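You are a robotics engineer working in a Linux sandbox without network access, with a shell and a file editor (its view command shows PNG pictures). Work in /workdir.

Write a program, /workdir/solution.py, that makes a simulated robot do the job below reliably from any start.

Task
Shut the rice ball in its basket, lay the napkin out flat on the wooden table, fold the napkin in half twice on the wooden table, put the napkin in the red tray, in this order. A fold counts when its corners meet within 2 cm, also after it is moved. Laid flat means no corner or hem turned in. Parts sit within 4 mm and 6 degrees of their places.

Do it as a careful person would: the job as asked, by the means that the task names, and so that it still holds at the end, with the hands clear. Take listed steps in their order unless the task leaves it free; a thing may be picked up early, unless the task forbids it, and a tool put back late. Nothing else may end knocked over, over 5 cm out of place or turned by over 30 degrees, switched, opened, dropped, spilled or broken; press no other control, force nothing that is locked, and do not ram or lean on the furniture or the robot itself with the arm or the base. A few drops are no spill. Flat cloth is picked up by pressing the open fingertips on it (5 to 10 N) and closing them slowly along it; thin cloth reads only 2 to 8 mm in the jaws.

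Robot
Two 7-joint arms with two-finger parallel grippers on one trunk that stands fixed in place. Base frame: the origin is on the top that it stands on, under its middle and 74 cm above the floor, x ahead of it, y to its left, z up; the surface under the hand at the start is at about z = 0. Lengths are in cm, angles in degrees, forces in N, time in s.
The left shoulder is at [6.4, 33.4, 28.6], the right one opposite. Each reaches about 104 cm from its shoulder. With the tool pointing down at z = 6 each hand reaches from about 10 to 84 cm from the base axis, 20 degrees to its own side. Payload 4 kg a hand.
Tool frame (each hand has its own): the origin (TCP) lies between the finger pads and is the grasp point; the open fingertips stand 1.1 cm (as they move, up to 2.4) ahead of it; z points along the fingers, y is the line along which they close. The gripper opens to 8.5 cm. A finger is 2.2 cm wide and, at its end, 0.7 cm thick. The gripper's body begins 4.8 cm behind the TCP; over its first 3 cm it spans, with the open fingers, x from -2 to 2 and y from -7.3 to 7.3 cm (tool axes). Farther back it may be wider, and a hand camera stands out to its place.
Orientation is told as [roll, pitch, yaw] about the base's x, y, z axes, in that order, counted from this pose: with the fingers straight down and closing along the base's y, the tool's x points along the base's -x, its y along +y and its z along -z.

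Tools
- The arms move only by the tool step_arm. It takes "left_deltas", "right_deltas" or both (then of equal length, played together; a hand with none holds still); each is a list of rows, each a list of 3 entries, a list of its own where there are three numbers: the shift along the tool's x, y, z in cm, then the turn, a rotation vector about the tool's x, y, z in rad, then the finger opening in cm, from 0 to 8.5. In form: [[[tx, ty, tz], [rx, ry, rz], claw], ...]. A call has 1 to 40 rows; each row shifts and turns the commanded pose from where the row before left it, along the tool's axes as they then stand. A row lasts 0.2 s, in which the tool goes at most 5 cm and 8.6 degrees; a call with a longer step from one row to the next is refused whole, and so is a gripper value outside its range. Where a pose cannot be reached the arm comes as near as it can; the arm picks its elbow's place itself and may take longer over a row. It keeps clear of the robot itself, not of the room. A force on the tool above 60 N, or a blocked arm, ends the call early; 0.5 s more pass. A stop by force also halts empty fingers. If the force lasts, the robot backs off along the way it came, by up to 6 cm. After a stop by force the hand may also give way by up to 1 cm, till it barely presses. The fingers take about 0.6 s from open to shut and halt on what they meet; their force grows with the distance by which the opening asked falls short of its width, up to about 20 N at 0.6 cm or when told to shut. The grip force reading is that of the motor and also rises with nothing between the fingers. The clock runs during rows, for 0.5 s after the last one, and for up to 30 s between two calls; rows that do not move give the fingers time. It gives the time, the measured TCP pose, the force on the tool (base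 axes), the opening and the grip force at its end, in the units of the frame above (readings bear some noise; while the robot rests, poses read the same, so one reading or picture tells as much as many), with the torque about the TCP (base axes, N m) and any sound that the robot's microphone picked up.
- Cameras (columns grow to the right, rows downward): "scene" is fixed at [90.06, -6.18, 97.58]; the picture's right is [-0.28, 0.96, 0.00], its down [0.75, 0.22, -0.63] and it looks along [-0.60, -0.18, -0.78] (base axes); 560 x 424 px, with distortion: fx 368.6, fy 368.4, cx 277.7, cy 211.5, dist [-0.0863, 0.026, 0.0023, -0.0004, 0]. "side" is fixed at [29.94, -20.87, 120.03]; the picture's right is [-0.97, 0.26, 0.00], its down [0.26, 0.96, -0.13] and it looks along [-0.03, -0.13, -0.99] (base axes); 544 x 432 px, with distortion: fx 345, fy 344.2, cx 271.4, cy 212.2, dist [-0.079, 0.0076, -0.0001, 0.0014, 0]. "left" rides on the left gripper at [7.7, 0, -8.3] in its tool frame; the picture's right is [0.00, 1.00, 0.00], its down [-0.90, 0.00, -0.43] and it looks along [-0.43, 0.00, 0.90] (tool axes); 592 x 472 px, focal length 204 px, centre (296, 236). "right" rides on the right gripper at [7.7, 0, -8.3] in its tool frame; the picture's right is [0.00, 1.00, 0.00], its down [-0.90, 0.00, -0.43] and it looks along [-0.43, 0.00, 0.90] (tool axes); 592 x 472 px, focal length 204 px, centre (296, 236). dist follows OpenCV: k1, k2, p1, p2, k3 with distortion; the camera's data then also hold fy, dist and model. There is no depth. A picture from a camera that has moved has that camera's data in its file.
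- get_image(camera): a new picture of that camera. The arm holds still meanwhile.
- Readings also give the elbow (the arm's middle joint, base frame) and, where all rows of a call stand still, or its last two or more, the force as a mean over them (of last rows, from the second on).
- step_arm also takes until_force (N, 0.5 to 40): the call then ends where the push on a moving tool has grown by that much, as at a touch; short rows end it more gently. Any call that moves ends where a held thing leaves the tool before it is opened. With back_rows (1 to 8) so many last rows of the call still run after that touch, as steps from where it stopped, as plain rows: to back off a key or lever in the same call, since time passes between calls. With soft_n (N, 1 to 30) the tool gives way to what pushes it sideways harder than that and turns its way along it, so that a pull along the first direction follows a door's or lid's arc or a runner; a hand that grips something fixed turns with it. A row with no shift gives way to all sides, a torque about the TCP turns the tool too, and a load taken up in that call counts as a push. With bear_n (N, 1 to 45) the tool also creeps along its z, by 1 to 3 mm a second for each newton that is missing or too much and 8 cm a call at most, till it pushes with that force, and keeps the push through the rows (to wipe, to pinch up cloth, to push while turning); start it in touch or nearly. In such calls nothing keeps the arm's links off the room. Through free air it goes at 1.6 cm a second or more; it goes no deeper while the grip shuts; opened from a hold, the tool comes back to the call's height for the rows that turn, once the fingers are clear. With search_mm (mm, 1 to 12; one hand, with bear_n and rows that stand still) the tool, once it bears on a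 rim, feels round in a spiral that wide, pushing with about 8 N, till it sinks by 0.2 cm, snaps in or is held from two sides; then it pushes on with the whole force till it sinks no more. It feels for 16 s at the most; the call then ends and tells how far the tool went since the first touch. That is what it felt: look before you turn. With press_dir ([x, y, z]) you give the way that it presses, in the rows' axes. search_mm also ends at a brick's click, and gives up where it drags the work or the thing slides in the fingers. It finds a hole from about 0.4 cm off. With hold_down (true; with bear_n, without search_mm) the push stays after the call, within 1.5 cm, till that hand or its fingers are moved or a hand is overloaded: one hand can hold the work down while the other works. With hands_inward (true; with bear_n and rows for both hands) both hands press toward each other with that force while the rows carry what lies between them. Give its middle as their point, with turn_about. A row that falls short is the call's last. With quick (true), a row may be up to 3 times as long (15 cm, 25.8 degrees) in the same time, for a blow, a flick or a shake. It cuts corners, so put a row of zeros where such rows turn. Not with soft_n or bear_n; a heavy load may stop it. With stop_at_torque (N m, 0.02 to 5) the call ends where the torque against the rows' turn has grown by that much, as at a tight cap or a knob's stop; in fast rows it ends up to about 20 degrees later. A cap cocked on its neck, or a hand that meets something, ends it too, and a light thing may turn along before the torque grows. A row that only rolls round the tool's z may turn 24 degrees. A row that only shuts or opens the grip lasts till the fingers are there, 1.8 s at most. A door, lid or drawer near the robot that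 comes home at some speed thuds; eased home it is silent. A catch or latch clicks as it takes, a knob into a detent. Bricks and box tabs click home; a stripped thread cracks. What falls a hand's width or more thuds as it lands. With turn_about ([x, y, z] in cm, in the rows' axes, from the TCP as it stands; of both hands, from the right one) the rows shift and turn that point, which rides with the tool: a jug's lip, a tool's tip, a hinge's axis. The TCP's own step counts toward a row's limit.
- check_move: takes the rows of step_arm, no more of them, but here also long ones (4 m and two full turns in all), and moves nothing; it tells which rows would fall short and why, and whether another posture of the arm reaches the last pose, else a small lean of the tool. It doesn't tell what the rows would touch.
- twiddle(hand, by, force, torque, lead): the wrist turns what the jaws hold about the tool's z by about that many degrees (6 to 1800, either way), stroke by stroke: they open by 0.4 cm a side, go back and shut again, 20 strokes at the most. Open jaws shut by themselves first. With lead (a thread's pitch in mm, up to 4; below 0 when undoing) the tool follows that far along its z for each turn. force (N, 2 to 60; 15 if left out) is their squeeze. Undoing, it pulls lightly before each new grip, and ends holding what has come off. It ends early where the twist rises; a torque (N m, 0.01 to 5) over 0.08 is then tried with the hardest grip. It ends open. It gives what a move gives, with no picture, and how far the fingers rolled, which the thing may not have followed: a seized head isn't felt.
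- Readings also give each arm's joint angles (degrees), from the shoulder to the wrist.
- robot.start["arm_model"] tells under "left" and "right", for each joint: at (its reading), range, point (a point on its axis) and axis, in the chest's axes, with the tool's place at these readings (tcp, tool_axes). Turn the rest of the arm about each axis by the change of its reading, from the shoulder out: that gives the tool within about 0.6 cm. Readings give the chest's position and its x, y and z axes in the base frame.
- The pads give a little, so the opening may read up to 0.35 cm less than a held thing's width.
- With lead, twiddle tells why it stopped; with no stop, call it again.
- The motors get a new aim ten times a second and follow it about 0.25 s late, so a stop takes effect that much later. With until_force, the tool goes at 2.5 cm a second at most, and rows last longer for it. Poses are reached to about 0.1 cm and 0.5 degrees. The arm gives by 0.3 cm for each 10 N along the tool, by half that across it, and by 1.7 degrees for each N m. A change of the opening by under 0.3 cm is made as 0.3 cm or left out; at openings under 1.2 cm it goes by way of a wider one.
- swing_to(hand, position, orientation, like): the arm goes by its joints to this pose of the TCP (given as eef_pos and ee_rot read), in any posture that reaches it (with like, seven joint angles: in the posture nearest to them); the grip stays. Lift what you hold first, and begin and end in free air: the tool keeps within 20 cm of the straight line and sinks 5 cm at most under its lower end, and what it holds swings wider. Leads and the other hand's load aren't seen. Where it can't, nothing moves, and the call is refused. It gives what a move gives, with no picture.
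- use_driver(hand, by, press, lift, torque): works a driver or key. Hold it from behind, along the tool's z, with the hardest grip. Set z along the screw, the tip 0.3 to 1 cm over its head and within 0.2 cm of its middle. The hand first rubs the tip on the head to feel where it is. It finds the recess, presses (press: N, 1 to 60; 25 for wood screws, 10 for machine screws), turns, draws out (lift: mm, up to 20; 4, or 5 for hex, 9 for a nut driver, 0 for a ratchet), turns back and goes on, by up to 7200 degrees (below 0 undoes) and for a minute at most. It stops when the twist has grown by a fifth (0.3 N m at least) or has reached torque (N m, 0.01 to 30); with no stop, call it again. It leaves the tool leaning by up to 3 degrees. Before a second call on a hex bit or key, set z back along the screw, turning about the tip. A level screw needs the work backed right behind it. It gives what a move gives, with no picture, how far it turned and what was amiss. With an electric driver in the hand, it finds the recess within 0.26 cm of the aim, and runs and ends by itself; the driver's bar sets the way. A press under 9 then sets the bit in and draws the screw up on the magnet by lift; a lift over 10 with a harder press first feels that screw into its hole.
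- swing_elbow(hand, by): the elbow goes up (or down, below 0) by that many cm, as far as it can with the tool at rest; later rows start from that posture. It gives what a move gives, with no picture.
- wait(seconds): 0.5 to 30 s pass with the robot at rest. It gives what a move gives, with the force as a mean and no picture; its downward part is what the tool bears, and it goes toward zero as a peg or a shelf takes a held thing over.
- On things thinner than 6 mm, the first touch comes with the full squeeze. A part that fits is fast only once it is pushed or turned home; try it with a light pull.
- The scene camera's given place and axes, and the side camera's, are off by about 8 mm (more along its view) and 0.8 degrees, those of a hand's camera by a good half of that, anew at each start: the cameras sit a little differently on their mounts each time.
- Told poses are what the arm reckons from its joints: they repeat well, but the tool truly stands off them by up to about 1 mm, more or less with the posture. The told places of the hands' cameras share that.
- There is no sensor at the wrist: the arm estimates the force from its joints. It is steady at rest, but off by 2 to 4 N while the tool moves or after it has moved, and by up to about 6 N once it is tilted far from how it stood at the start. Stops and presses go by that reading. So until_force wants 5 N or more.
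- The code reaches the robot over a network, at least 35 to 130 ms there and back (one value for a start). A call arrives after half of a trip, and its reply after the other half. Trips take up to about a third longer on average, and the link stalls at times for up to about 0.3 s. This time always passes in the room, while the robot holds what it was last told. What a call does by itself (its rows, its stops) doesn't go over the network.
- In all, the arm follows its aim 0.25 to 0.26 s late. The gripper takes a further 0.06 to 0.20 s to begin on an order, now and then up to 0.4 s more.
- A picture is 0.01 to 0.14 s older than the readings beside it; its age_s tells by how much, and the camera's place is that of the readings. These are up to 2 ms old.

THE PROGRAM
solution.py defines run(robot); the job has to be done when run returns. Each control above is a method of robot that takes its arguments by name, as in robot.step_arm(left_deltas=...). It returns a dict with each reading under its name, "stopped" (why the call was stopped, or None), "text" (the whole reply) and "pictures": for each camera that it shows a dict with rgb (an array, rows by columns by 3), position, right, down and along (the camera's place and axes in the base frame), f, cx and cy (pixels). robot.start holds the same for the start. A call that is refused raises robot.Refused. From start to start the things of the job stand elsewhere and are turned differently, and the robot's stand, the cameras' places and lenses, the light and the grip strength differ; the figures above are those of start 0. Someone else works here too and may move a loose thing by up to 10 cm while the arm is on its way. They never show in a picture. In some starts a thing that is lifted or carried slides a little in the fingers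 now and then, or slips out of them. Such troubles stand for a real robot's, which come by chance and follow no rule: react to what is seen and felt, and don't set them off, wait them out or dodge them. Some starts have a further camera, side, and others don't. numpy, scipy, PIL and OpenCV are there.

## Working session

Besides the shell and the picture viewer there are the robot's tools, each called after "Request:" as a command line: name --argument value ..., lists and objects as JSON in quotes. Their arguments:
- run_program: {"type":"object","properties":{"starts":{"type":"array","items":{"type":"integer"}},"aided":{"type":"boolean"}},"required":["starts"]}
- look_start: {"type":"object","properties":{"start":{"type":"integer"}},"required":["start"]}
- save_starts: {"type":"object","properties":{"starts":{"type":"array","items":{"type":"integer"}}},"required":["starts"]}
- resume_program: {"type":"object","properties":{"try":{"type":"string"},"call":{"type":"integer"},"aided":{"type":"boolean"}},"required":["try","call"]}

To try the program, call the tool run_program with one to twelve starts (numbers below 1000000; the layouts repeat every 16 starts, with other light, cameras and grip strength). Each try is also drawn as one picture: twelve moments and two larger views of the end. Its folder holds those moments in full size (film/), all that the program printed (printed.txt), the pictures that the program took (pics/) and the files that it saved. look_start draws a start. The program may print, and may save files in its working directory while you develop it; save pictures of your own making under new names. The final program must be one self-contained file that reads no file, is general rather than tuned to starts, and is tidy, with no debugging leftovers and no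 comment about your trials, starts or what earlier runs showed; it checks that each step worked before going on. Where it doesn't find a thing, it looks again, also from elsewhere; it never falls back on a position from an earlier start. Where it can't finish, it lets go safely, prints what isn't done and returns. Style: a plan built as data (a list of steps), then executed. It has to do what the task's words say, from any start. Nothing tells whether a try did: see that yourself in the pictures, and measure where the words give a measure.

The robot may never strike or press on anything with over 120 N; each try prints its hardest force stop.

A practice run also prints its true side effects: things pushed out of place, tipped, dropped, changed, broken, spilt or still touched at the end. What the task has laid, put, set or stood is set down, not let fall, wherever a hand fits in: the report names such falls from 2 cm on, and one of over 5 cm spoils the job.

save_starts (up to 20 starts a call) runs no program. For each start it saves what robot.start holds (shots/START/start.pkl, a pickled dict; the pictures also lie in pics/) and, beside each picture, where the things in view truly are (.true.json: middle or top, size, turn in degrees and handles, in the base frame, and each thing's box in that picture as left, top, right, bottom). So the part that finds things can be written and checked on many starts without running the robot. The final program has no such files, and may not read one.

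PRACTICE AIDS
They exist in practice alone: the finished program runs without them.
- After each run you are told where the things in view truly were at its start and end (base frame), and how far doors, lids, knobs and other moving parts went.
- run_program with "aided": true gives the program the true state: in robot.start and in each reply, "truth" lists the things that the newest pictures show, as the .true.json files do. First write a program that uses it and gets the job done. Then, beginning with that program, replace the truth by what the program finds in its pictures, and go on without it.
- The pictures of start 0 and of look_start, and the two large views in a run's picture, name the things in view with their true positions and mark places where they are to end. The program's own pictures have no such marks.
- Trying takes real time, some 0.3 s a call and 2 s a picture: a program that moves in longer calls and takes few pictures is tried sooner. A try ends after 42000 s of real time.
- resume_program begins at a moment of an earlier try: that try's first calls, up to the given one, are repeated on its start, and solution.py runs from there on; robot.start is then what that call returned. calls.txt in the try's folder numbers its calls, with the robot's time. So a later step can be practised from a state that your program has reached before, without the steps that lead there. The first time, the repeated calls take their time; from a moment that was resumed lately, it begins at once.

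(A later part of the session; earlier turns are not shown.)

```bash
cd /workdir && for s in 196 197 199 200 201 202 203 204 205 206 207; do echo "== $s"; grep -E "ST (free|shoved|hung|down|tray)" runs/076_start$s/log.txt | cut -c1-170; done
```

```text
== 196
   ST down 3.0/1.5 (-0.4 0.2|1.0) (0.6 -0.1|2.7) (0.4 -0.2|2.6) (-0.9 0.0|0.1) o0.26 t2.7
   ST free 0.9/0.6 (0.1 0.3|0.6) (-0.1 0.0|0.6) (0.1 0.0|0.9) (-0.3 -0.1|0.1) o0.26 t1.8
   ST shoved 0.8/0.6 (0.2 -0.1|0.5) (0.0 0.1|0.6) (0.0 -0.2|0.7) (-0.2 0.3|0.1) o0.26 t1.4
   ST shoved 1.9/1.3 (0.2 -0.1|-0.4) (-0.1 0.1|-0.3) (0.1 -0.2|0.0) (-1.0 0.3|-1.5) o0.25 t1.4
   ST hung 0.5/0.4 (0.0 -0.0|21.1) (0.0 0.4|21.0) (-0.1 -0.0|21.3) (0.1 0.1|21.0) o0.05 t22.1
   ST down 0.6/0.6 (0.2 -0.0|3.4) (-0.1 0.0|3.5) (0.4 -0.1|3.4) (-0.1 0.2|3.4) o0.23 t4.3
   ST free 0.7/0.4 (0.0 -0.1|0.8) (-0.2 0.2|1.0) (-0.1 -0.2|1.1) (0.0 0.1|0.5) o0.25 t2.3
   ST tray 0.7/0.4 (0.0 -0.1|0.8) (-0.2 0.2|1.0) (-0.1 -0.2|1.1) (0.0 0.1|0.5) o0.25 t2.3
== 197
   ST down 2.7/1.0 (0.0 0.4|1.0) (0.6 -0.2|2.6) (0.0 -0.3|2.3) (-0.3 0.2|0.1) o0.25 t2.8
   ST free 1.3/1.3 (0.4 0.4|0.5) (-0.2 0.1|0.6) (-0.7 -0.3|0.5) (0.2 -0.0|0.1) o0.26 t1.7
   ST shoved 1.3/1.3 (0.4 -0.5|0.4) (0.0 0.2|0.7) (-0.4 0.6|0.6) (-0.0 -0.2|0.1) o0.25 t1.6
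   ST shoved 1.4/1.3 (0.4 -0.5|-0.4) (0.2 0.2|-0.1) (-0.2 0.7|0.1) (-0.2 -0.2|-1.0) o0.26 t1.5
   ST hung 1.5/1.5 (-0.2 -0.6|21.1) (0.1 0.4|21.4) (0.2 0.8|21.5) (-0.1 -0.4|21.0) o0.06 t22.1
   ST down 1.3/0.9 (0.3 -0.4|2.9) (-0.0 0.2|3.6) (-0.0 0.4|3.9) (0.1 -0.2|2.9) o0.23 t4.6
   ST free 1.2/1.1 (0.0 -0.3|0.6) (0.0 0.2|1.1) (0.6 0.2|1.1) (-0.4 -0.2|0.5) o0.25 t2.3
   ST tray 1.2/1.1 (0.0 -0.3|0.6) (0.0 0.2|1.1) (0.6 0.2|1.1) (-0.4 -0.2|0.5) o0.25 t2.3
== 199
   ST down 3.1/2.0 (-0.3 0.2|0.7) (1.7 -0.2|2.7) (-0.1 0.0|2.5) (0.1 -0.1|0.1) o0.25 t3.0
   ST free 1.6/1.5 (-0.2 0.2|0.5) (0.4 0.1|0.7) (-0.9 -0.4|0.1) (0.2 -0.1|0.1) o0.26 t2.2
   ST shoved 0.7/0.7 (0.0 0.4|0.4) (0.0 -0.3|0.6) (-0.1 0.2|0.4) (-0.3 -0.1|0.1) o0.25 t2.2
   ST shoved 1.2/0.9 (0.1 0.4|-0.9) (0.2 -0.3|-0.6) (-0.0 0.2|-0.6) (-0.6 -0.1|-1.3) o0.25 t1.7
   ST hung 1.1/0.7 (0.2 0.2|21.9) (-0.1 -0.2|21.8) (0.1 0.3|22.2) (-0.1 -0.4|21.4) o0.07 t22.4
   ST down 1.1/0.6 (-0.2 0.3|4.6) (0.1 -0.1|4.3) (0.1 0.2|4.8) (-0.2 -0.2|3.9) o0.22 t4.8
   ST free 0.8/0.8 (-0.1 0.3|1.0) (0.1 -0.2|0.9) (0.1 0.2|0.8) (-0.5 -0.3|0.5) o0.24 t2.8
   ST tray 0.8/0.8 (-0.1 0.3|1.0) (0.1 -0.2|0.9) (0.1 0.2|0.8) (-0.5 -0.3|0.5) o0.24 t2.8
== 200
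   ST down 2.9/2.1 (-0.3 -0.0|2.2) (0.1 0.1|0.1) (-0.1 0.3|0.9) (1.8 -0.2|2.4) o0.25 t2.9
   ST free 1.3/1.3 (-0.4 -0.5|0.7) (0.2 0.0|0.1) (-0.1 0.4|0.6) (0.8 -0.1|0.6) o0.25 t2.0
   ST shoved 1.2/1.2 (-0.3 0.5|0.8) (0.1 -0.1|0.1) (0.5 0.1|0.6) (-0.1 -0.7|0.6) o0.25 t2.2
   ST shoved 1.2/1.1 (-0.2 0.4|0.6) (0.0 -0.1|-0.5) (0.6 0.1|0.0) (0.0 -0.7|0.3) o0.25 t2.1
   ST hung 1.3/1.2 (0.0 1.0|21.1) (-0.1 -0.2|21.0) (0.0 0.1|21.4) (-0.2 -0.2|20.8) o0.08 t21.4
   ST down 1.2/0.9 (-0.3 0.5|4.3) (0.0 -0.1|3.5) (0.3 0.2|3.9) (0.0 -0.3|3.4) o0.24 t4.3
   ST free 1.7/1.7 (-0.7 1.0|1.0) (0.2 -0.4|0.5) (0.3 0.1|0.9) (-0.2 -0.1|0.9) o0.26 t3.2
   ST tray 1.7/1.7 (-0.7 1.0|1.0) (0.2 -0.4|0.5) (0.3 0.1|0.9) (-0.2 -0.1|0.9) o0.26 t3.2
== 201
   ST down 3.1/1.8 (0.6 -0.4|2.2) (1.1 0.0|2.6) (-0.7 0.4|0.4) (-0.7 0.0|0.1) o0.26 t2.6
   ST free 1.8/1.3 (0.5 -0.2|1.5) (0.7 0.1|0.9) (-0.6 0.2|0.1) (-0.5 -0.1|0.1) o0.26 t1.5
   ST shoved 2.0/1.3 (-0.1 -0.7|1.6) (0.1 -0.6|0.8) (0.1 0.6|0.1) (-0.2 0.6|0.1) o0.27 t1.6
   ST shoved 2.6/1.5 (0.1 -0.6|0.9) (0.2 -0.5|0.1) (-0.1 0.7|-0.8) (-0.8 0.6|-1.2) o0.26 t1.4
   ST hung 1.0/1.0 (-0.2 -0.4|21.3) (-0.1 -0.4|21.4) (0.2 0.5|21.3) (0.2 0.4|21.3) o0.06 t21.8
   ST down 1.3/1.1 (0.4 -0.4|3.1) (0.4 -0.4|3.0) (-0.4 0.4|3.6) (-0.4 0.4|3.5) o0.23 t3.9
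   ST free 1.9/1.5 (0.1 -0.8|1.7) (0.2 -0.5|1.3) (-0.1 0.5|0.8) (-0.5 0.6|0.5) o0.25 t2.3
   ST tray 1.9/1.5 (0.1 -0.8|1.7) (0.2 -0.5|1.3) (-0.1 0.5|0.8) (-0.5 0.6|0.5) o0.25 t2.3
== 202
   ST down 2.8/0.8 (-0.1 -0.2|0.1) (-0.2 0.6|0.4) (0.5 0.2|2.8) (0.0 -0.2|2.4) o0.25 t2.8
   ST free 0.9/0.8 (0.2 -0.4|0.1) (0.1 0.4|0.2) (-0.1 0.3|0.6) (-0.3 -0.3|0.7) o0.25 t1.7
   ST shoved 0.9/0.8 (-0.5 -0.2|0.1) (0.4 -0.2|0.2) (0.2 0.1|0.6) (-0.2 0.3|0.7) o0.25 t1.8
   ST shoved 1.8/1.5 (-1.1 -0.2|-1.2) (0.2 -0.1|-0.8) (0.3 0.1|-0.1) (-0.2 0.2|0.3) o0.25 t1.8
   ST hung 1.0/1.0 (-0.1 -0.1|20.7) (-0.0 -0.4|21.6) (0.1 0.1|21.6) (0.1 0.6|21.3) o0.08 t22.0
   ST down 1.1/1.0 (-0.6 -0.1|3.2) (0.4 -0.1|3.4) (0.2 0.1|3.8) (-0.2 0.2|3.9) o0.24 t4.5
   ST free 2.1/1.8 (-1.5 -0.0|0.5) (0.1 -0.0|0.7) (0.3 0.1|1.5) (-0.1 0.1|1.7) o0.25 t2.7
   ST tray 2.1/1.8 (-1.5 -0.0|0.5) (0.1 -0.0|0.7) (0.3 0.1|1.5) (-0.1 0.1|1.7) o0.25 t2.7
== 203
   ST down 3.0/1.6 (-0.4 0.0|1.1) (0.4 0.0|2.6) (0.3 -0.2|2.5) (-1.2 0.0|0.1) o0.26 t2.6
   ST free 2.0/1.3 (-0.1 -0.3|0.4) (0.1 0.7|0.3) (0.2 0.3|1.8) (-0.6 -0.5|0.1) o0.26 t1.8
   ST shoved 2.8/2.4 (-0.5 0.0|0.5) (0.5 0.0|0.4) (1.1 -1.1|1.5) (-0.7 0.5|0.1) o0.27 t1.5
   ST shoved 2.9/2.8 (-0.4 0.1|-0.2) (0.5 -0.1|-0.6) (1.1 -1.2|-0.3) (-1.0 0.6|-1.1) o0.26 t1.4
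   ST hung 2.1/1.8 (0.1 0.3|21.2) (-0.1 -0.3|22.1) (-0.6 -1.3|22.2) (0.2 0.4|21.1) o0.07 t22.2
   ST down 2.4/2.3 (-0.6 0.0|3.5) (0.6 -0.0|3.7) (1.3 -0.9|2.9) (-0.8 0.1|3.5) o0.22 t4.7
   ST free 3.1/3.0 (-0.6 0.1|1.1) (0.5 -0.1|1.3) (1.5 -1.7|1.2) (-0.8 0.3|0.5) o0.24 t3.6
   ST tray 3.1/3.0 (-0.6 0.1|1.1) (0.5 -0.1|1.3) (1.5 -1.7|1.2) (-0.8 0.3|0.5) o0.24 t3.6
== 204
   ST down 3.3/2.1 (-1.0 0.1|0.1) (0.6 -0.9|1.6) (1.1 0.1|2.7) (-0.6 -0.1|1.3) o0.24 t3.2
   ST free 2.6/2.1 (-1.2 -0.0|0.1) (0.8 -1.0|1.6) (0.8 0.1|1.6) (-0.8 0.0|1.3) o0.26 t1.9
   ST down 2.9/2.6 (0.6 -1.6|0.2) (0.9 -0.0|2.2) (-1.0 0.5|0.1) (-0.6 0.1|0.1) o0.25 t2.8
   ST free 2.1/2.0 (0.2 -1.5|0.8) (0.2 -0.3|1.3) (-0.5 0.4|0.1) (-0.1 0.3|0.2) o0.26 t2.0
   ST shoved 2.3/2.1 (-1.5 -0.4|1.0) (-0.2 -0.4|1.4) (0.2 0.8|0.1) (0.1 0.4|0.2) o0.26 t2.0
   ST shoved 2.7/1.5 (-1.1 -0.4|1.1) (0.2 -0.4|1.2) (-0.2 0.7|-1.2) (0.2 0.4|-0.2) o0.25 t2.0
   ST shoved 4.1/2.4 (-0.1 -0.4|0.9) (1.2 -0.4|1.1) (-0.9 0.7|-2.3) (0.1 0.4|-1.9) o0.25 t1.9
   ST hung 2.3/0.7 (-0.1 0.1|21.0) (0.0 -0.3|22.0) (-0.2 0.0|19.9) (0.4 0.0|22.1) o0.09 t22.3
   ST down 2.3/2.1 (-0.4 0.0|3.9) (0.7 0.0|4.2) (-1.4 -0.2|3.2) (0.4 0.5|4.5) o0.24 t4.5
   ST free 2.8/1.8 (-0.6 -0.1|2.2) (0.6 -0.7|2.6) (-1.0 0.1|0.5) (0.6 0.3|1.5) o0.25 t2.7
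   ST tray 2.8/1.8 (-0.6 -0.1|2.2) (0.6 -0.7|2.6) (-1.0 0.1|0.5) (0.6 0.3|1.5) o0.25 t2.7
== 205
   ST down 2.6/1.7 (-0.9 0.0|0.5) (0.6 -0.6|1.9) (0.8 -0.0|2.5) (-0.6 0.4|0.4) o0.26 t2.8
   ST free 1.4/1.4 (-0.8 -0.2|0.4) (0.6 -0.3|0.5) (0.4 0.3|0.3) (-0.4 0.2|0.4) o0.26 t1.8
   ST shoved 1.4/1.4 (-0.2 0.7|0.4) (-0.2 -0.7|0.4) (0.3 -0.4|0.2) (0.2 0.4|0.4) o0.27 t1.8
   ST shoved 1.7/1.5 (-0.2 0.8|-1.3) (0.0 -0.7|-0.6) (0.4 -0.4|-1.1) (-0.1 0.4|-1.5) o0.26 t1.8
   ST hung 1.2/1.1 (0.2 0.6|21.7) (-0.2 -0.4|21.4) (-0.1 -0.2|21.7) (0.1 0.2|21.5) o0.06 t22.1
   ST down 1.4/1.1 (-0.4 0.6|4.2) (0.1 -0.4|3.4) (0.3 -0.2|3.6) (-0.1 0.1|3.8) o0.23 t4.2
   ST free 2.2/2.2 (-1.0 0.9|0.8) (0.1 -1.0|0.8) (0.2 -0.5|0.7) (-0.1 0.4|0.7) o0.25 t3.6
   ST tray 2.2/2.2 (-1.0 0.9|0.8) (0.1 -1.0|0.8) (0.2 -0.5|0.7) (-0.1 0.4|0.7) o0.25 t3.6
== 206
   ST down 3.4/1.9 (-0.5 0.1|0.8) (1.4 -0.1|2.9) (0.5 -0.2|2.6) (-0.5 0.2|0.1) o0.25 t2.9
   ST free 1.2/1.2 (-0.5 0.0|0.3) (0.6 0.5|0.4) (0.3 -0.1|0.9) (-0.3 -0.1|0.1) o0.27 t1.6
   ST shoved 1.3/1.3 (0.0 0.6|0.3) (0.5 -0.7|0.3) (-0.0 -0.3|0.8) (-0.0 0.3|0.1) o0.25 t1.5
   ST shoved 1.2/1.1 (-0.1 0.5|-1.0) (0.1 -0.6|-1.2) (0.0 -0.3|-0.6) (-0.6 0.3|-1.5) o0.26 t1.6
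   ST hung 1.2/1.1 (0.2 0.5|21.0) (-0.1 -0.6|21.3) (-0.1 -0.4|21.4) (0.2 0.3|21.1) o0.06 t21.8
   ST down 1.3/1.2 (-0.4 0.3|3.9) (0.4 -0.3|3.5) (0.6 -0.4|3.6) (-0.3 0.3|3.8) o0.24 t4.0
   ST free 1.3/1.3 (-0.6 0.4|0.9) (0.0 -0.4|0.8) (0.1 -0.7|1.1) (-0.1 0.4|0.5) o0.26 t1.8
   ST tray 1.3/1.3 (-0.6 0.4|0.9) (0.0 -0.4|0.8) (0.1 -0.7|1.1) (-0.1 0.4|0.5) o0.26 t1.8
== 207
   ST down 3.2/1.9 (0.6 0.1|2.8) (-0.6 0.4|0.7) (-1.2 -0.1|0.2) (0.6 -0.5|2.3) o0.26 t2.8
   ST free 1.8/1.6 (0.2 0.2|0.9) (-0.2 0.1|0.2) (-0.7 -0.3|0.2) (0.9 -0.1|0.9) o0.26 t1.5
   ST shoved 1.8/1.7 (0.2 -0.2|0.7) (0.0 0.2|0.2) (-0.3 0.8|0.2) (-0.1 -0.9|0.7) o0.26 t1.6
   ST shoved 1.8/1.6 (0.4 -0.2|-0.1) (-0.1 0.2|-0.7) (-0.3 0.7|-0.6) (0.1 -0.9|0.0) o0.26 t1.5
   ST hung 1.5/1.4 (-0.0 -0.2|21.6) (0.1 0.2|21.5) (0.2 0.5|21.5) (-0.3 -0.8|21.1) o0.07 t21.7
   ST down 1.7/1.3 (0.2 -0.2|3.7) (-0.1 0.2|3.9) (-0.5 0.4|4.2) (0.1 -0.8|3.2) o0.24 t4.2
   ST free 2.5/2.5 (0.2 -0.2|0.7) (-0.1 0.1|0.5) (-1.1 0.6|0.7) (0.2 -1.5|0.5) o0.25 t2.1
   ST tray 2.5/2.5 (0.2 -0.2|0.7) (-0.1 0.1|0.5) (-1.1 0.6|0.7) (0.2 -1.5|0.5) o0.25 t2.1
```

```bash
cd /workdir && cat src/80_folds.py
```

```text
# ---------------------------------------------------------------- folding the napkin and putting it away

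FOLD_LINE = -10.5        # the y at which the folded napkin is to lie
OVERHANG = 2.6           # how far it stands out over the table's edge to be taken
EDGE_ROOM = 1.5          # how far beyond that edge the middle of the fingertips is then
HOLD = 2.3               # how far in they reach from the side of the once folded napkin, the strip
STACK_HOLD = 3.2         # and from the side of the twice folded napkin

# The second fold: the share of the way gone, the fingertips' height, the hands' roll, and their slant.
TURN_UP = ((0.02, 2.8, 15.0, 60.0), (0.16, 7.3, 45.0, 63.0), (0.33, 10.0, 70.0, 66.0), (0.5, 10.5, 92.0, 66.0),
           (0.67, 9.7, 115.0, 66.0))
TURN_DOWN = ((0.85, 6.5, 145.0, 58.0), (0.97, 2.6, 170.0, 47.0), (1.0, 1.1, 180.0, 44.0))

# Into the tray: how far the fingertips are ahead of their first or last place, their height, roll and slant.
LIFT_OFF = ((-0.5, 3.0, 15.0, 60.0), (-5.0, 10.0, 45.0, 58.0), (-12.0, 16.0, 60.0, 55.0), (-16.0, 20.5, 70.0, 52.0))
LAY_DOWN = ((-18.5, 20.0, 70.0, 52.0), (-17.0, 16.5, 70.0, 52.0), (-13.5, 13.8, 60.0, 50.0), (-7.5, 9.0, 40.0, 46.0),
            (-1.8, 3.8, 12.0, 42.0), (0.0, 1.9, 0.0, 40.0))


def measures(cloth, lengths, widths):
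    """Whether the outline is a quadrangle with its sides along x and along y within these ranges."""
    if cloth is None:
        return False
    rear, front = cloth.ends()
    along, across = np.linalg.norm(front - rear, axis=1), [dist(*rear), dist(*front)]
    log('   SIDES', along, np.array(across), 'fill %.3f' % (cloth.area / np.mean(along) / np.mean(across))); mismatch('')  #DEV
    return (lengths[0] < min(along) and max(along) < lengths[1] and widths[0] < min(across) and max(across) < widths[1]
            and 0.93 < cloth.area / np.mean(along) / np.mean(across) < 1.13)


def pinch_middle_line(job, hung):
    """Pinches up both ends of the line that is to be the crease; tells whether both pinches sit on it."""
    rig, grips = job.rig, {}
    ends = Weave(job.cloth).middle_line(2.0)
    line = heading(ends[1] - ends[0])
    for hand, end in zip(HANDS, ends):
        later = [hung + (-SIDE[hand] * NAPKIN / 2, gone) for gone in (0.0, -NAPKIN * 0.7)]
        grips[hand] = rig.reachable(hand, end, 0.0, rig.pick_yaw(hand, end, line, -line, later))
    if not hover(rig, grips, FINE.opening):
        return False
    for hand in HANDS:
        at = rig.pose(hand)
        offset = crease_offset(rig.picture(hand), at, 0.0)
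        log('   HOVER', hand, offset)  #DEV
        grips[hand] = at.shifted(offset).at_height(grips[hand].p[2])
    pinch(rig, grips, FINE)
    errors = [np.linalg.norm(crease_offset(rig.picture(h), rig.pose(h), 1.6)) for h in HANDS]
    log('   ERR', np.array(errors) * 10)  #DEV
    if max(errors) < 0.4 and all(EMPTY < rig.gap(h) < 0.6 for h in HANDS):
        return True
    rig.fingers(HANDS, [3.0])
    rig.rise(HANDS, 4.0)
    aside = toward(line - 90.0)
    stroke(rig, {h: g.tips[:2] + 12.0 * aside for h, g in grips.items()}, 3.0 * aside)
    return False


def fold_once(job):
    """Lifts the napkin by its middle line, so that the halves hang together, and lays it down to the right."""
    rig, run = job.rig, 24.0
    hung = np.array([job.work_place[0], FOLD_LINE - NAPKIN / 4 + 1.0 + run])
    for _ in range(4):
        if pinch_middle_line(job, hung):
            break
        cloth = job.view_cloth(job.cloth.middle, 46.0, 26.0)
        if cloth is None or cloth.area < 0.9 * NAPKIN ** 2 or len(Weave(cloth).marks) < 70:
            return False
    else:
        return False
    pair, height = Pair(rig), (NAPKIN - FINE.opening) / 2 + 2.4
    pair.hang(pair.middle, height, pair.line, pair.width + 0.3)
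    pair.sweep([pair.poses(pair.middle + (hung - pair.middle) * share, height, pair.line * (1 - share))
                for share in np.linspace(0.2, 1.0, 5)], 3.0)
    for hand in HANDS:
        rig.raise_elbow(hand)
    rig.wait(1.0)
    pair.lay(-1, run, 0.4, speed=2.2)
    rig.fingers(HANDS, [1.5])
    rig.sweep({h: [rig.pose(h).shifted((0.0, -ahead), up) for ahead, up in ((1.5, 1.5), (3.0, 5.0), (3.0, 12.0))]
               for h in HANDS}, 2.5, gap=2.5)
    stack('strip')  #DEV
    if not measures(view_folded(job, np.array([hung[0], FOLD_LINE])), (33.5, 36.9), (16.0, 18.6)):
        return False
    rear, front = job.cloth.ends()
    job.lengths = np.linalg.norm(front - rear, axis=1)
    return corner_shows(job, front[0], (1, 1), -8.0)


def view_folded(job, centre):
    """Looks at the folded napkin, and measures the table's edge beside it."""
    cloth = job.view_cloth(centre, 32.0, 25.0, 0.2, yaw=270.0)
    if cloth:
        beside = np.r_[cloth.outline[:, 1].min() - np.arange(1.5, 6.0, 0.2), cloth.outline[:, 1].max() + np.arange(1.5, 6.0, 0.2)]
        job.table = job.table._replace(front=front_edge(cloth.view.picture, job.table, beside))
        log('   MARK edge', job.table.front - TRUTH.get('wooden table', {}).get('top', [0])[0] - 39.85)  #DEV
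    return cloth


def sides_of(job):
    """By hand, the rear end of each side of the folded napkin and its front end, even if that overhangs."""
    cloth, sides = job.cloth, {}
    for hand, length, rear, front in zip(HANDS, job.lengths, *cloth.ends()):
        along, aside = ((cloth.outline - rear) @ way for way in (unit(front - rear), left_of(unit(front - rear))))
        near_front = (abs(aside) < 2.0) & (abs(along - dist(rear, front) + 2.5) < 1.5)
        way = unit(np.median(cloth.outline[near_front], axis=0) - rear) if near_front.any() else unit(front - rear)
        sides[hand] = rear, rear + way * length
    return sides


def slide_to_edge(job):
    """Strokes the strip along its crease, till its front end stands out over the table's edge."""
    for _ in range(4):
        if not measures(job.cloth, (29.0, 36.9), (16.0, 18.8)):
            return False
        (_, hem_front), (rear, front) = sides_of(job).values()
        way, shift = unit(front - rear), job.table.front + OVERHANG - hem_front[0]
        log('   MARK shift', float(shift), hem_front, front)  #DEV
        if not -1.5 < front[0] - hem_front[0] < 3.0:
            return False
        if abs(shift) < 0.4:
            return True
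        inside, slack = 1.2 * left_of(way), 0.3 * np.sign(shift)
        stroke(job.rig, {"left": rear + 8.0 * way + inside, "right": front - 7.5 * way + inside}, np.array([shift + slack, 0.0]))
        view_folded(job, np.array([job.table.front + OVERHANG - NAPKIN / 2, job.cloth.middle[1]]))
    return False


def flank_pose(rig, hand, xy, height, way, roll, slant):
    """Fingertips at xy, slanting in from the hand's side of a strip that runs along way, and rolled about themselves.

    They point a little toward the strip's middle, which keeps the knuckles off the table's edge.
    """
    arm, side = rig.arms[hand], SIDE[hand]
    for back in np.arange(12.0 * np.cos(np.radians(roll)), 40.0, 2.0):
        turned = heading(way) - side * back
        at = pose(xy, height, turned - side * roll, toward(turned - side * 90.0) * slant)
        at = at._replace(p=at.p - at.axes[:, 2] * SHUT_TIP)
        if dist(arm.elbow(at)[0], arm.shoulder) > 26.0:
            break
    return at


class Flanks:
    """Both hands at the sides of the napkin's overhanging end, which they take by its faces."""

    def __init__(self, job, hold):
        self.rig, self.sides, self.attitude = job.rig, sides_of(job), None
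        self.way = unit(sum(front - rear for rear, front in self.sides.values()))
        self.out = {h: SIDE[h] * left_of(self.way) for h in HANDS}
        self.spots = {h: front - self.way * (front[0] - job.table.front - EDGE_ROOM) - self.out[h] * hold
                      for h, (_, front) in self.sides.items()}

    def follow(self, stations, speed=1.5, **options):
        """Moves through stations, each of which gives the fingertips' places by hand, their height, roll and slant."""
        self.attitude = stations[-1][2:]
        return self.rig.sweep({h: [flank_pose(self.rig, h, spots[h], height, self.way, roll, slant)
                                   for spots, height, roll, slant in stations] for h in HANDS}, speed, **options)

    def beside(self, spots, ahead, aside):
        return {h: spot + self.way * ahead + self.out[h] * aside for h, spot in spots.items()}

    def take(self):
        """Closes the jaws on both corners; if that fails, it leaves the hands clear of the cloth."""
        rig = self.rig
        way_in = [(self.beside(self.spots, ahead, aside), -1.3, 0.0, 60.0) for ahead, aside in ((1.0, 4.5), (0.0, 2.8), (0.0, -1.0))]
        if not rig.travel_all({h: flank_pose(rig, h, way_in[0][0][h], 9.0, self.way, 0.0, 60.0) for h in HANDS}, gap=6.0):
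            return False
        for hand in HANDS:
            rig.tuck_elbow(hand)
        stack('slid'); log('   MARK abs', own())  #DEV
        if self.follow(way_in, 2.0, until_force=10.0):
            rig.fingers(HANDS, np.linspace(5.3, 1.8, 6), {h: np.r_[self.way * 0.2 + self.out[h], 1.3] for h in HANDS})
            rig.fingers(HANDS, [1.2, 0.0, 0.0])
            log('   PINCH', [rig.gap(h) for h in HANDS]); log('   MARK abs', own()); rel(rig, 'held')  #DEV
            if holding(rig, HANDS):
                return True
        self.release()
        return False

    def release(self):
        """Opens the jaws a little and draws them out to the sides."""
        rig = self.rig
        stack('down'); rel(rig, 'down')  #DEV
        spots, height = {h: rig.pose(h).tips[:2] for h in HANDS}, max(rig.pose(h).tips[2] for h in HANDS) + 0.5
        way_out = [(self.beside(spots, 0.0, aside), height + up, *self.attitude)
                   for aside, up in ((0.0, 0.0), (3.8, 0.0), (5.0, 3.0), (5.0, 10.0))]
        self.follow(way_out[:1], 0.3, gap=max(2.0, *rig.asked.values()))
        self.follow(way_out[1:])
        stack('free'); log('   MARK abs', own())  #DEV


def fold_again(job):
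    """Takes both overhanging corners of the strip by their faces and turns them over onto the rear corners.

    The lower half may be dragged along on the way, so each hand looks at it before it comes down.
    """
    flanks, before = Flanks(job, HOLD), job.cloth.view.picture
    if not flanks.take():
        view_folded(job, job.cloth.middle)
        return False
    way, rears = flanks.way, {h: rear for h, (rear, _) in flanks.sides.items()}
    goals = {h: rear + way * ((front - flanks.spots[h]) @ way - 0.15) - flanks.out[h] * (HOLD - 0.35 * (h == "left"))
             for h, (rear, front) in flanks.sides.items()}

    def turn_over(path):
        flanks.follow([({h: spot + (goals[h] - spot) * share for h, spot in flanks.spots.items()}, *rest) for share, *rest in path])

    turn_over(TURN_UP)
    for hand, place in flanks.beside(rears, 7.5, -3.0).items():
        goals[hand] += way * drift(before, job.rig.picture(hand), place, way)
    log('   GOAL', *[np.r_[(goals[h] - rears[h]) @ way, (flanks.sides[h][1] - flanks.spots[h]) @ way + EDGE_ROOM] for h in HANDS])  #DEV
    turn_over(TURN_DOWN)
    flanks.release()
    job.places["napkin"], job.phase = np.mean(list(goals.values()), axis=0) + way * NAPKIN / 4, -job.phase
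    return True


def is_square(cloth):
    """Whether the top layer shows five by five blue checks in one lattice, but for those that lie in a crease."""
    marks = Weave(cloth).marks if cloth else []
    log('   SQUARE', len(marks))  #DEV
    return len(marks) >= 18 and np.ptp(marks, axis=0).max() < 9 * CHECK


def lies_square(job):
    """Whether the napkin lies on the table as a square of a quarter of its size."""
    for shift in (0.0, 2.0):
        cloth = job.view_cloth(job.places["napkin"] + (shift, 0.0), 30.0, 22.0, 0.4)
        if measures(cloth, (15.8, 18.8), (15.8, 18.8)) and is_square(cloth):
            return True
    return False


def check_folds(job):
    """Whether the corners meet: no layer stands out, and the top one is not turned in, or can be brushed out."""
    for brushed in (False, True):
        if not lies_square(job):
            break
        weave = Weave(job.cloth)
        low, high = np.percentile(weave.on_cloth(job.cloth.outline), [12, 88], axis=0)
        outer = np.array([low[0], high[1]])
        tip = weave.on_table(corner_near(job, outer))
        log('   MARK size', high - low, 'peek', corner_near(job, outer) - outer)  #DEV
        if any(high - low > (18.5, 19.1)) or dist(weave.on_table(outer), tip) > 1.7:
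            break
        if corner_shows(job, tip, (-1, 1)):
            return True
        if not brushed:
            brush(job, tip, unit(tip - job.cloth.middle))
    return False


def shove(job, side, facing, overhang):
    """Presses the wide open fingertips on the folded napkin, and draws one side to the table's edge, to face forward."""
    rig, turn = job.rig, -heading(facing)
    spot, goal = side - 6.5 * facing, np.array([job.table.front + overhang - 6.5, FOLD_LINE])
    grip = tip_pose(spot, 0.4, rig.pick_yaw("right", spot, -turn, turn, [goal]))
    hover(rig, {"right": grip}, 8.2)
    force = 4.0 + touch_down(rig, {"right": grip}, 8.2)["right"]
    rig.fingers(["right"], [8.2] * 6, bear_n=force)
    at = rig.pose("right")
    rig.play(rig.rows({"right": [at.shifted(goal - spot)._replace(yaw=at.yaw + turn)]}, 1.0), bear_n=force)
    rig.rise(["right"], 6.0)
    job.places["napkin"] = goal - (NAPKIN / 4 - 6.5, 0.0)
    stack('shoved')  #DEV


def turn_square(job):
    """Turns the folded napkin's open side to the front."""
    rear, front = job.cloth.ends()
    job.lengths = [(dist(*rear) + dist(*front)) / 2] * 2
    shove(job, (rear[0] + front[0]) / 2, left_of(unit(front[0] - rear[0])), -1.5)
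    return lies_square(job)


def square_to_edge(job):
    """Slides the folded napkin till its open side stands out over the table's edge."""
    for _ in range(5):
        if not measures(view_folded(job, job.places["napkin"]), (13.0, 19.0), (15.5, 19.0)):
            return False
        (_, left), (_, right) = sides_of(job).values()
        side, facing = (left + right) / 2, left_of(unit(right - left))
        log('   MARK side', side - (job.table.front + OVERHANG, FOLD_LINE), heading(facing))  #DEV
        if abs(side[0] - job.table.front - OVERHANG) < 0.4 and abs(side[1] - FOLD_LINE) < 2.0 and abs(heading(facing)) < 3.0:
            return True
        shove(job, side, facing, OVERHANG)
    return False


def bring_tray(job):
    """Slides the tray behind the napkin, which lies at the table's edge."""
    return slide_tray(job, Tray(np.array([job.table.front - 29.0, 0.0]), 0.0), 1.2)


def take_square(job):
    """Takes the folded napkin by its open side, so that its corners are held together; gives the hands, or None."""
    for _ in range(3):
        if not square_to_edge(job):
            break
        flanks = Flanks(job, STACK_HOLD)
        if flanks.take():
            return flanks
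    return None


def put_in_tray(job):
    flanks = take_square(job)
    if flanks is None:
        return False
    here = np.mean(list(flanks.spots.values()), axis=0)
    there = job.tray.middle + flanks.way * (NAPKIN / 4 - 1.0)

    def stations(origin, path):
        return [({h: spot - here + origin + flanks.way * ahead for h, spot in flanks.spots.items()}, *rest) for ahead, *rest in path]

    flanks.follow(stations(here, LIFT_OFF) + stations(there, LAY_DOWN[:1]), 2.0)
    job.rig.wait(1.0)
    stack('hung'); log('   MARK held', [job.rig.gap(h) for h in HANDS])  #DEV
    flanks.follow(stations(there, LAY_DOWN[1:]), 1.5)
    flanks.release()
    stack('tray')  #DEV
    return lies_in_tray(job)


def lies_in_tray(job):
    for shift, yaw in ((0.0, None), (3.0, 180.0), (-3.0, 270.0)):
        cloth = job.view_cloth(job.tray.middle + (shift, 0.0), 30.0, 22.0, TRAY_FLOOR + 0.3, yaw=yaw, beside_tray=False)
        if is_square(cloth) and job.tray.covers(Weave(cloth).places, -1.0).all():
            return True
    return False


def clear_tray(job):
    """Takes the napkin back to the table, if an attempt that failed has left it on the tray."""
    rig = job.rig
    if job.layings == 0:
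        return True
    job.rest("right")
    cloth = job.view_cloth(job.tray.middle - (0.0, 8.0), 44.0, 28.0, 0.5, "left", beside_tray=False)
    job.cloth = None
    if cloth is None or not job.tray.covers(cloth.outline, 1.0).any():
        return True
    off_rim = job.tray.covers(cloth.view.grid, -4.0) | ~job.tray.covers(cloth.view.grid, 4.0)
    spot = cloth.view.grid.reshape(-1, 2)[(cloth.depth * off_rim).argmax()]
    floor = TRAY_FLOOR if job.tray.covers(spot) else 0.0
    grip = {"left": rig.reachable("left", spot, floor + 0.4, rig.free_yaw("left", spot))}
    if hover(rig, grip, DEEP.opening, 6.0) and pinch(rig, grip, DEEP):
        path = ((spot, 34.0), (job.work_place + (0.0, 8.0), 34.0), (job.work_place - (0.0, 12.0), 2.0))
        rig.go("left", *[tip_pose(place, height, grip["left"].yaw) for place, height in path], speed=3.0)
        job.places["napkin"] = job.work_place
    let_go(rig, ["left"])
    return False
```

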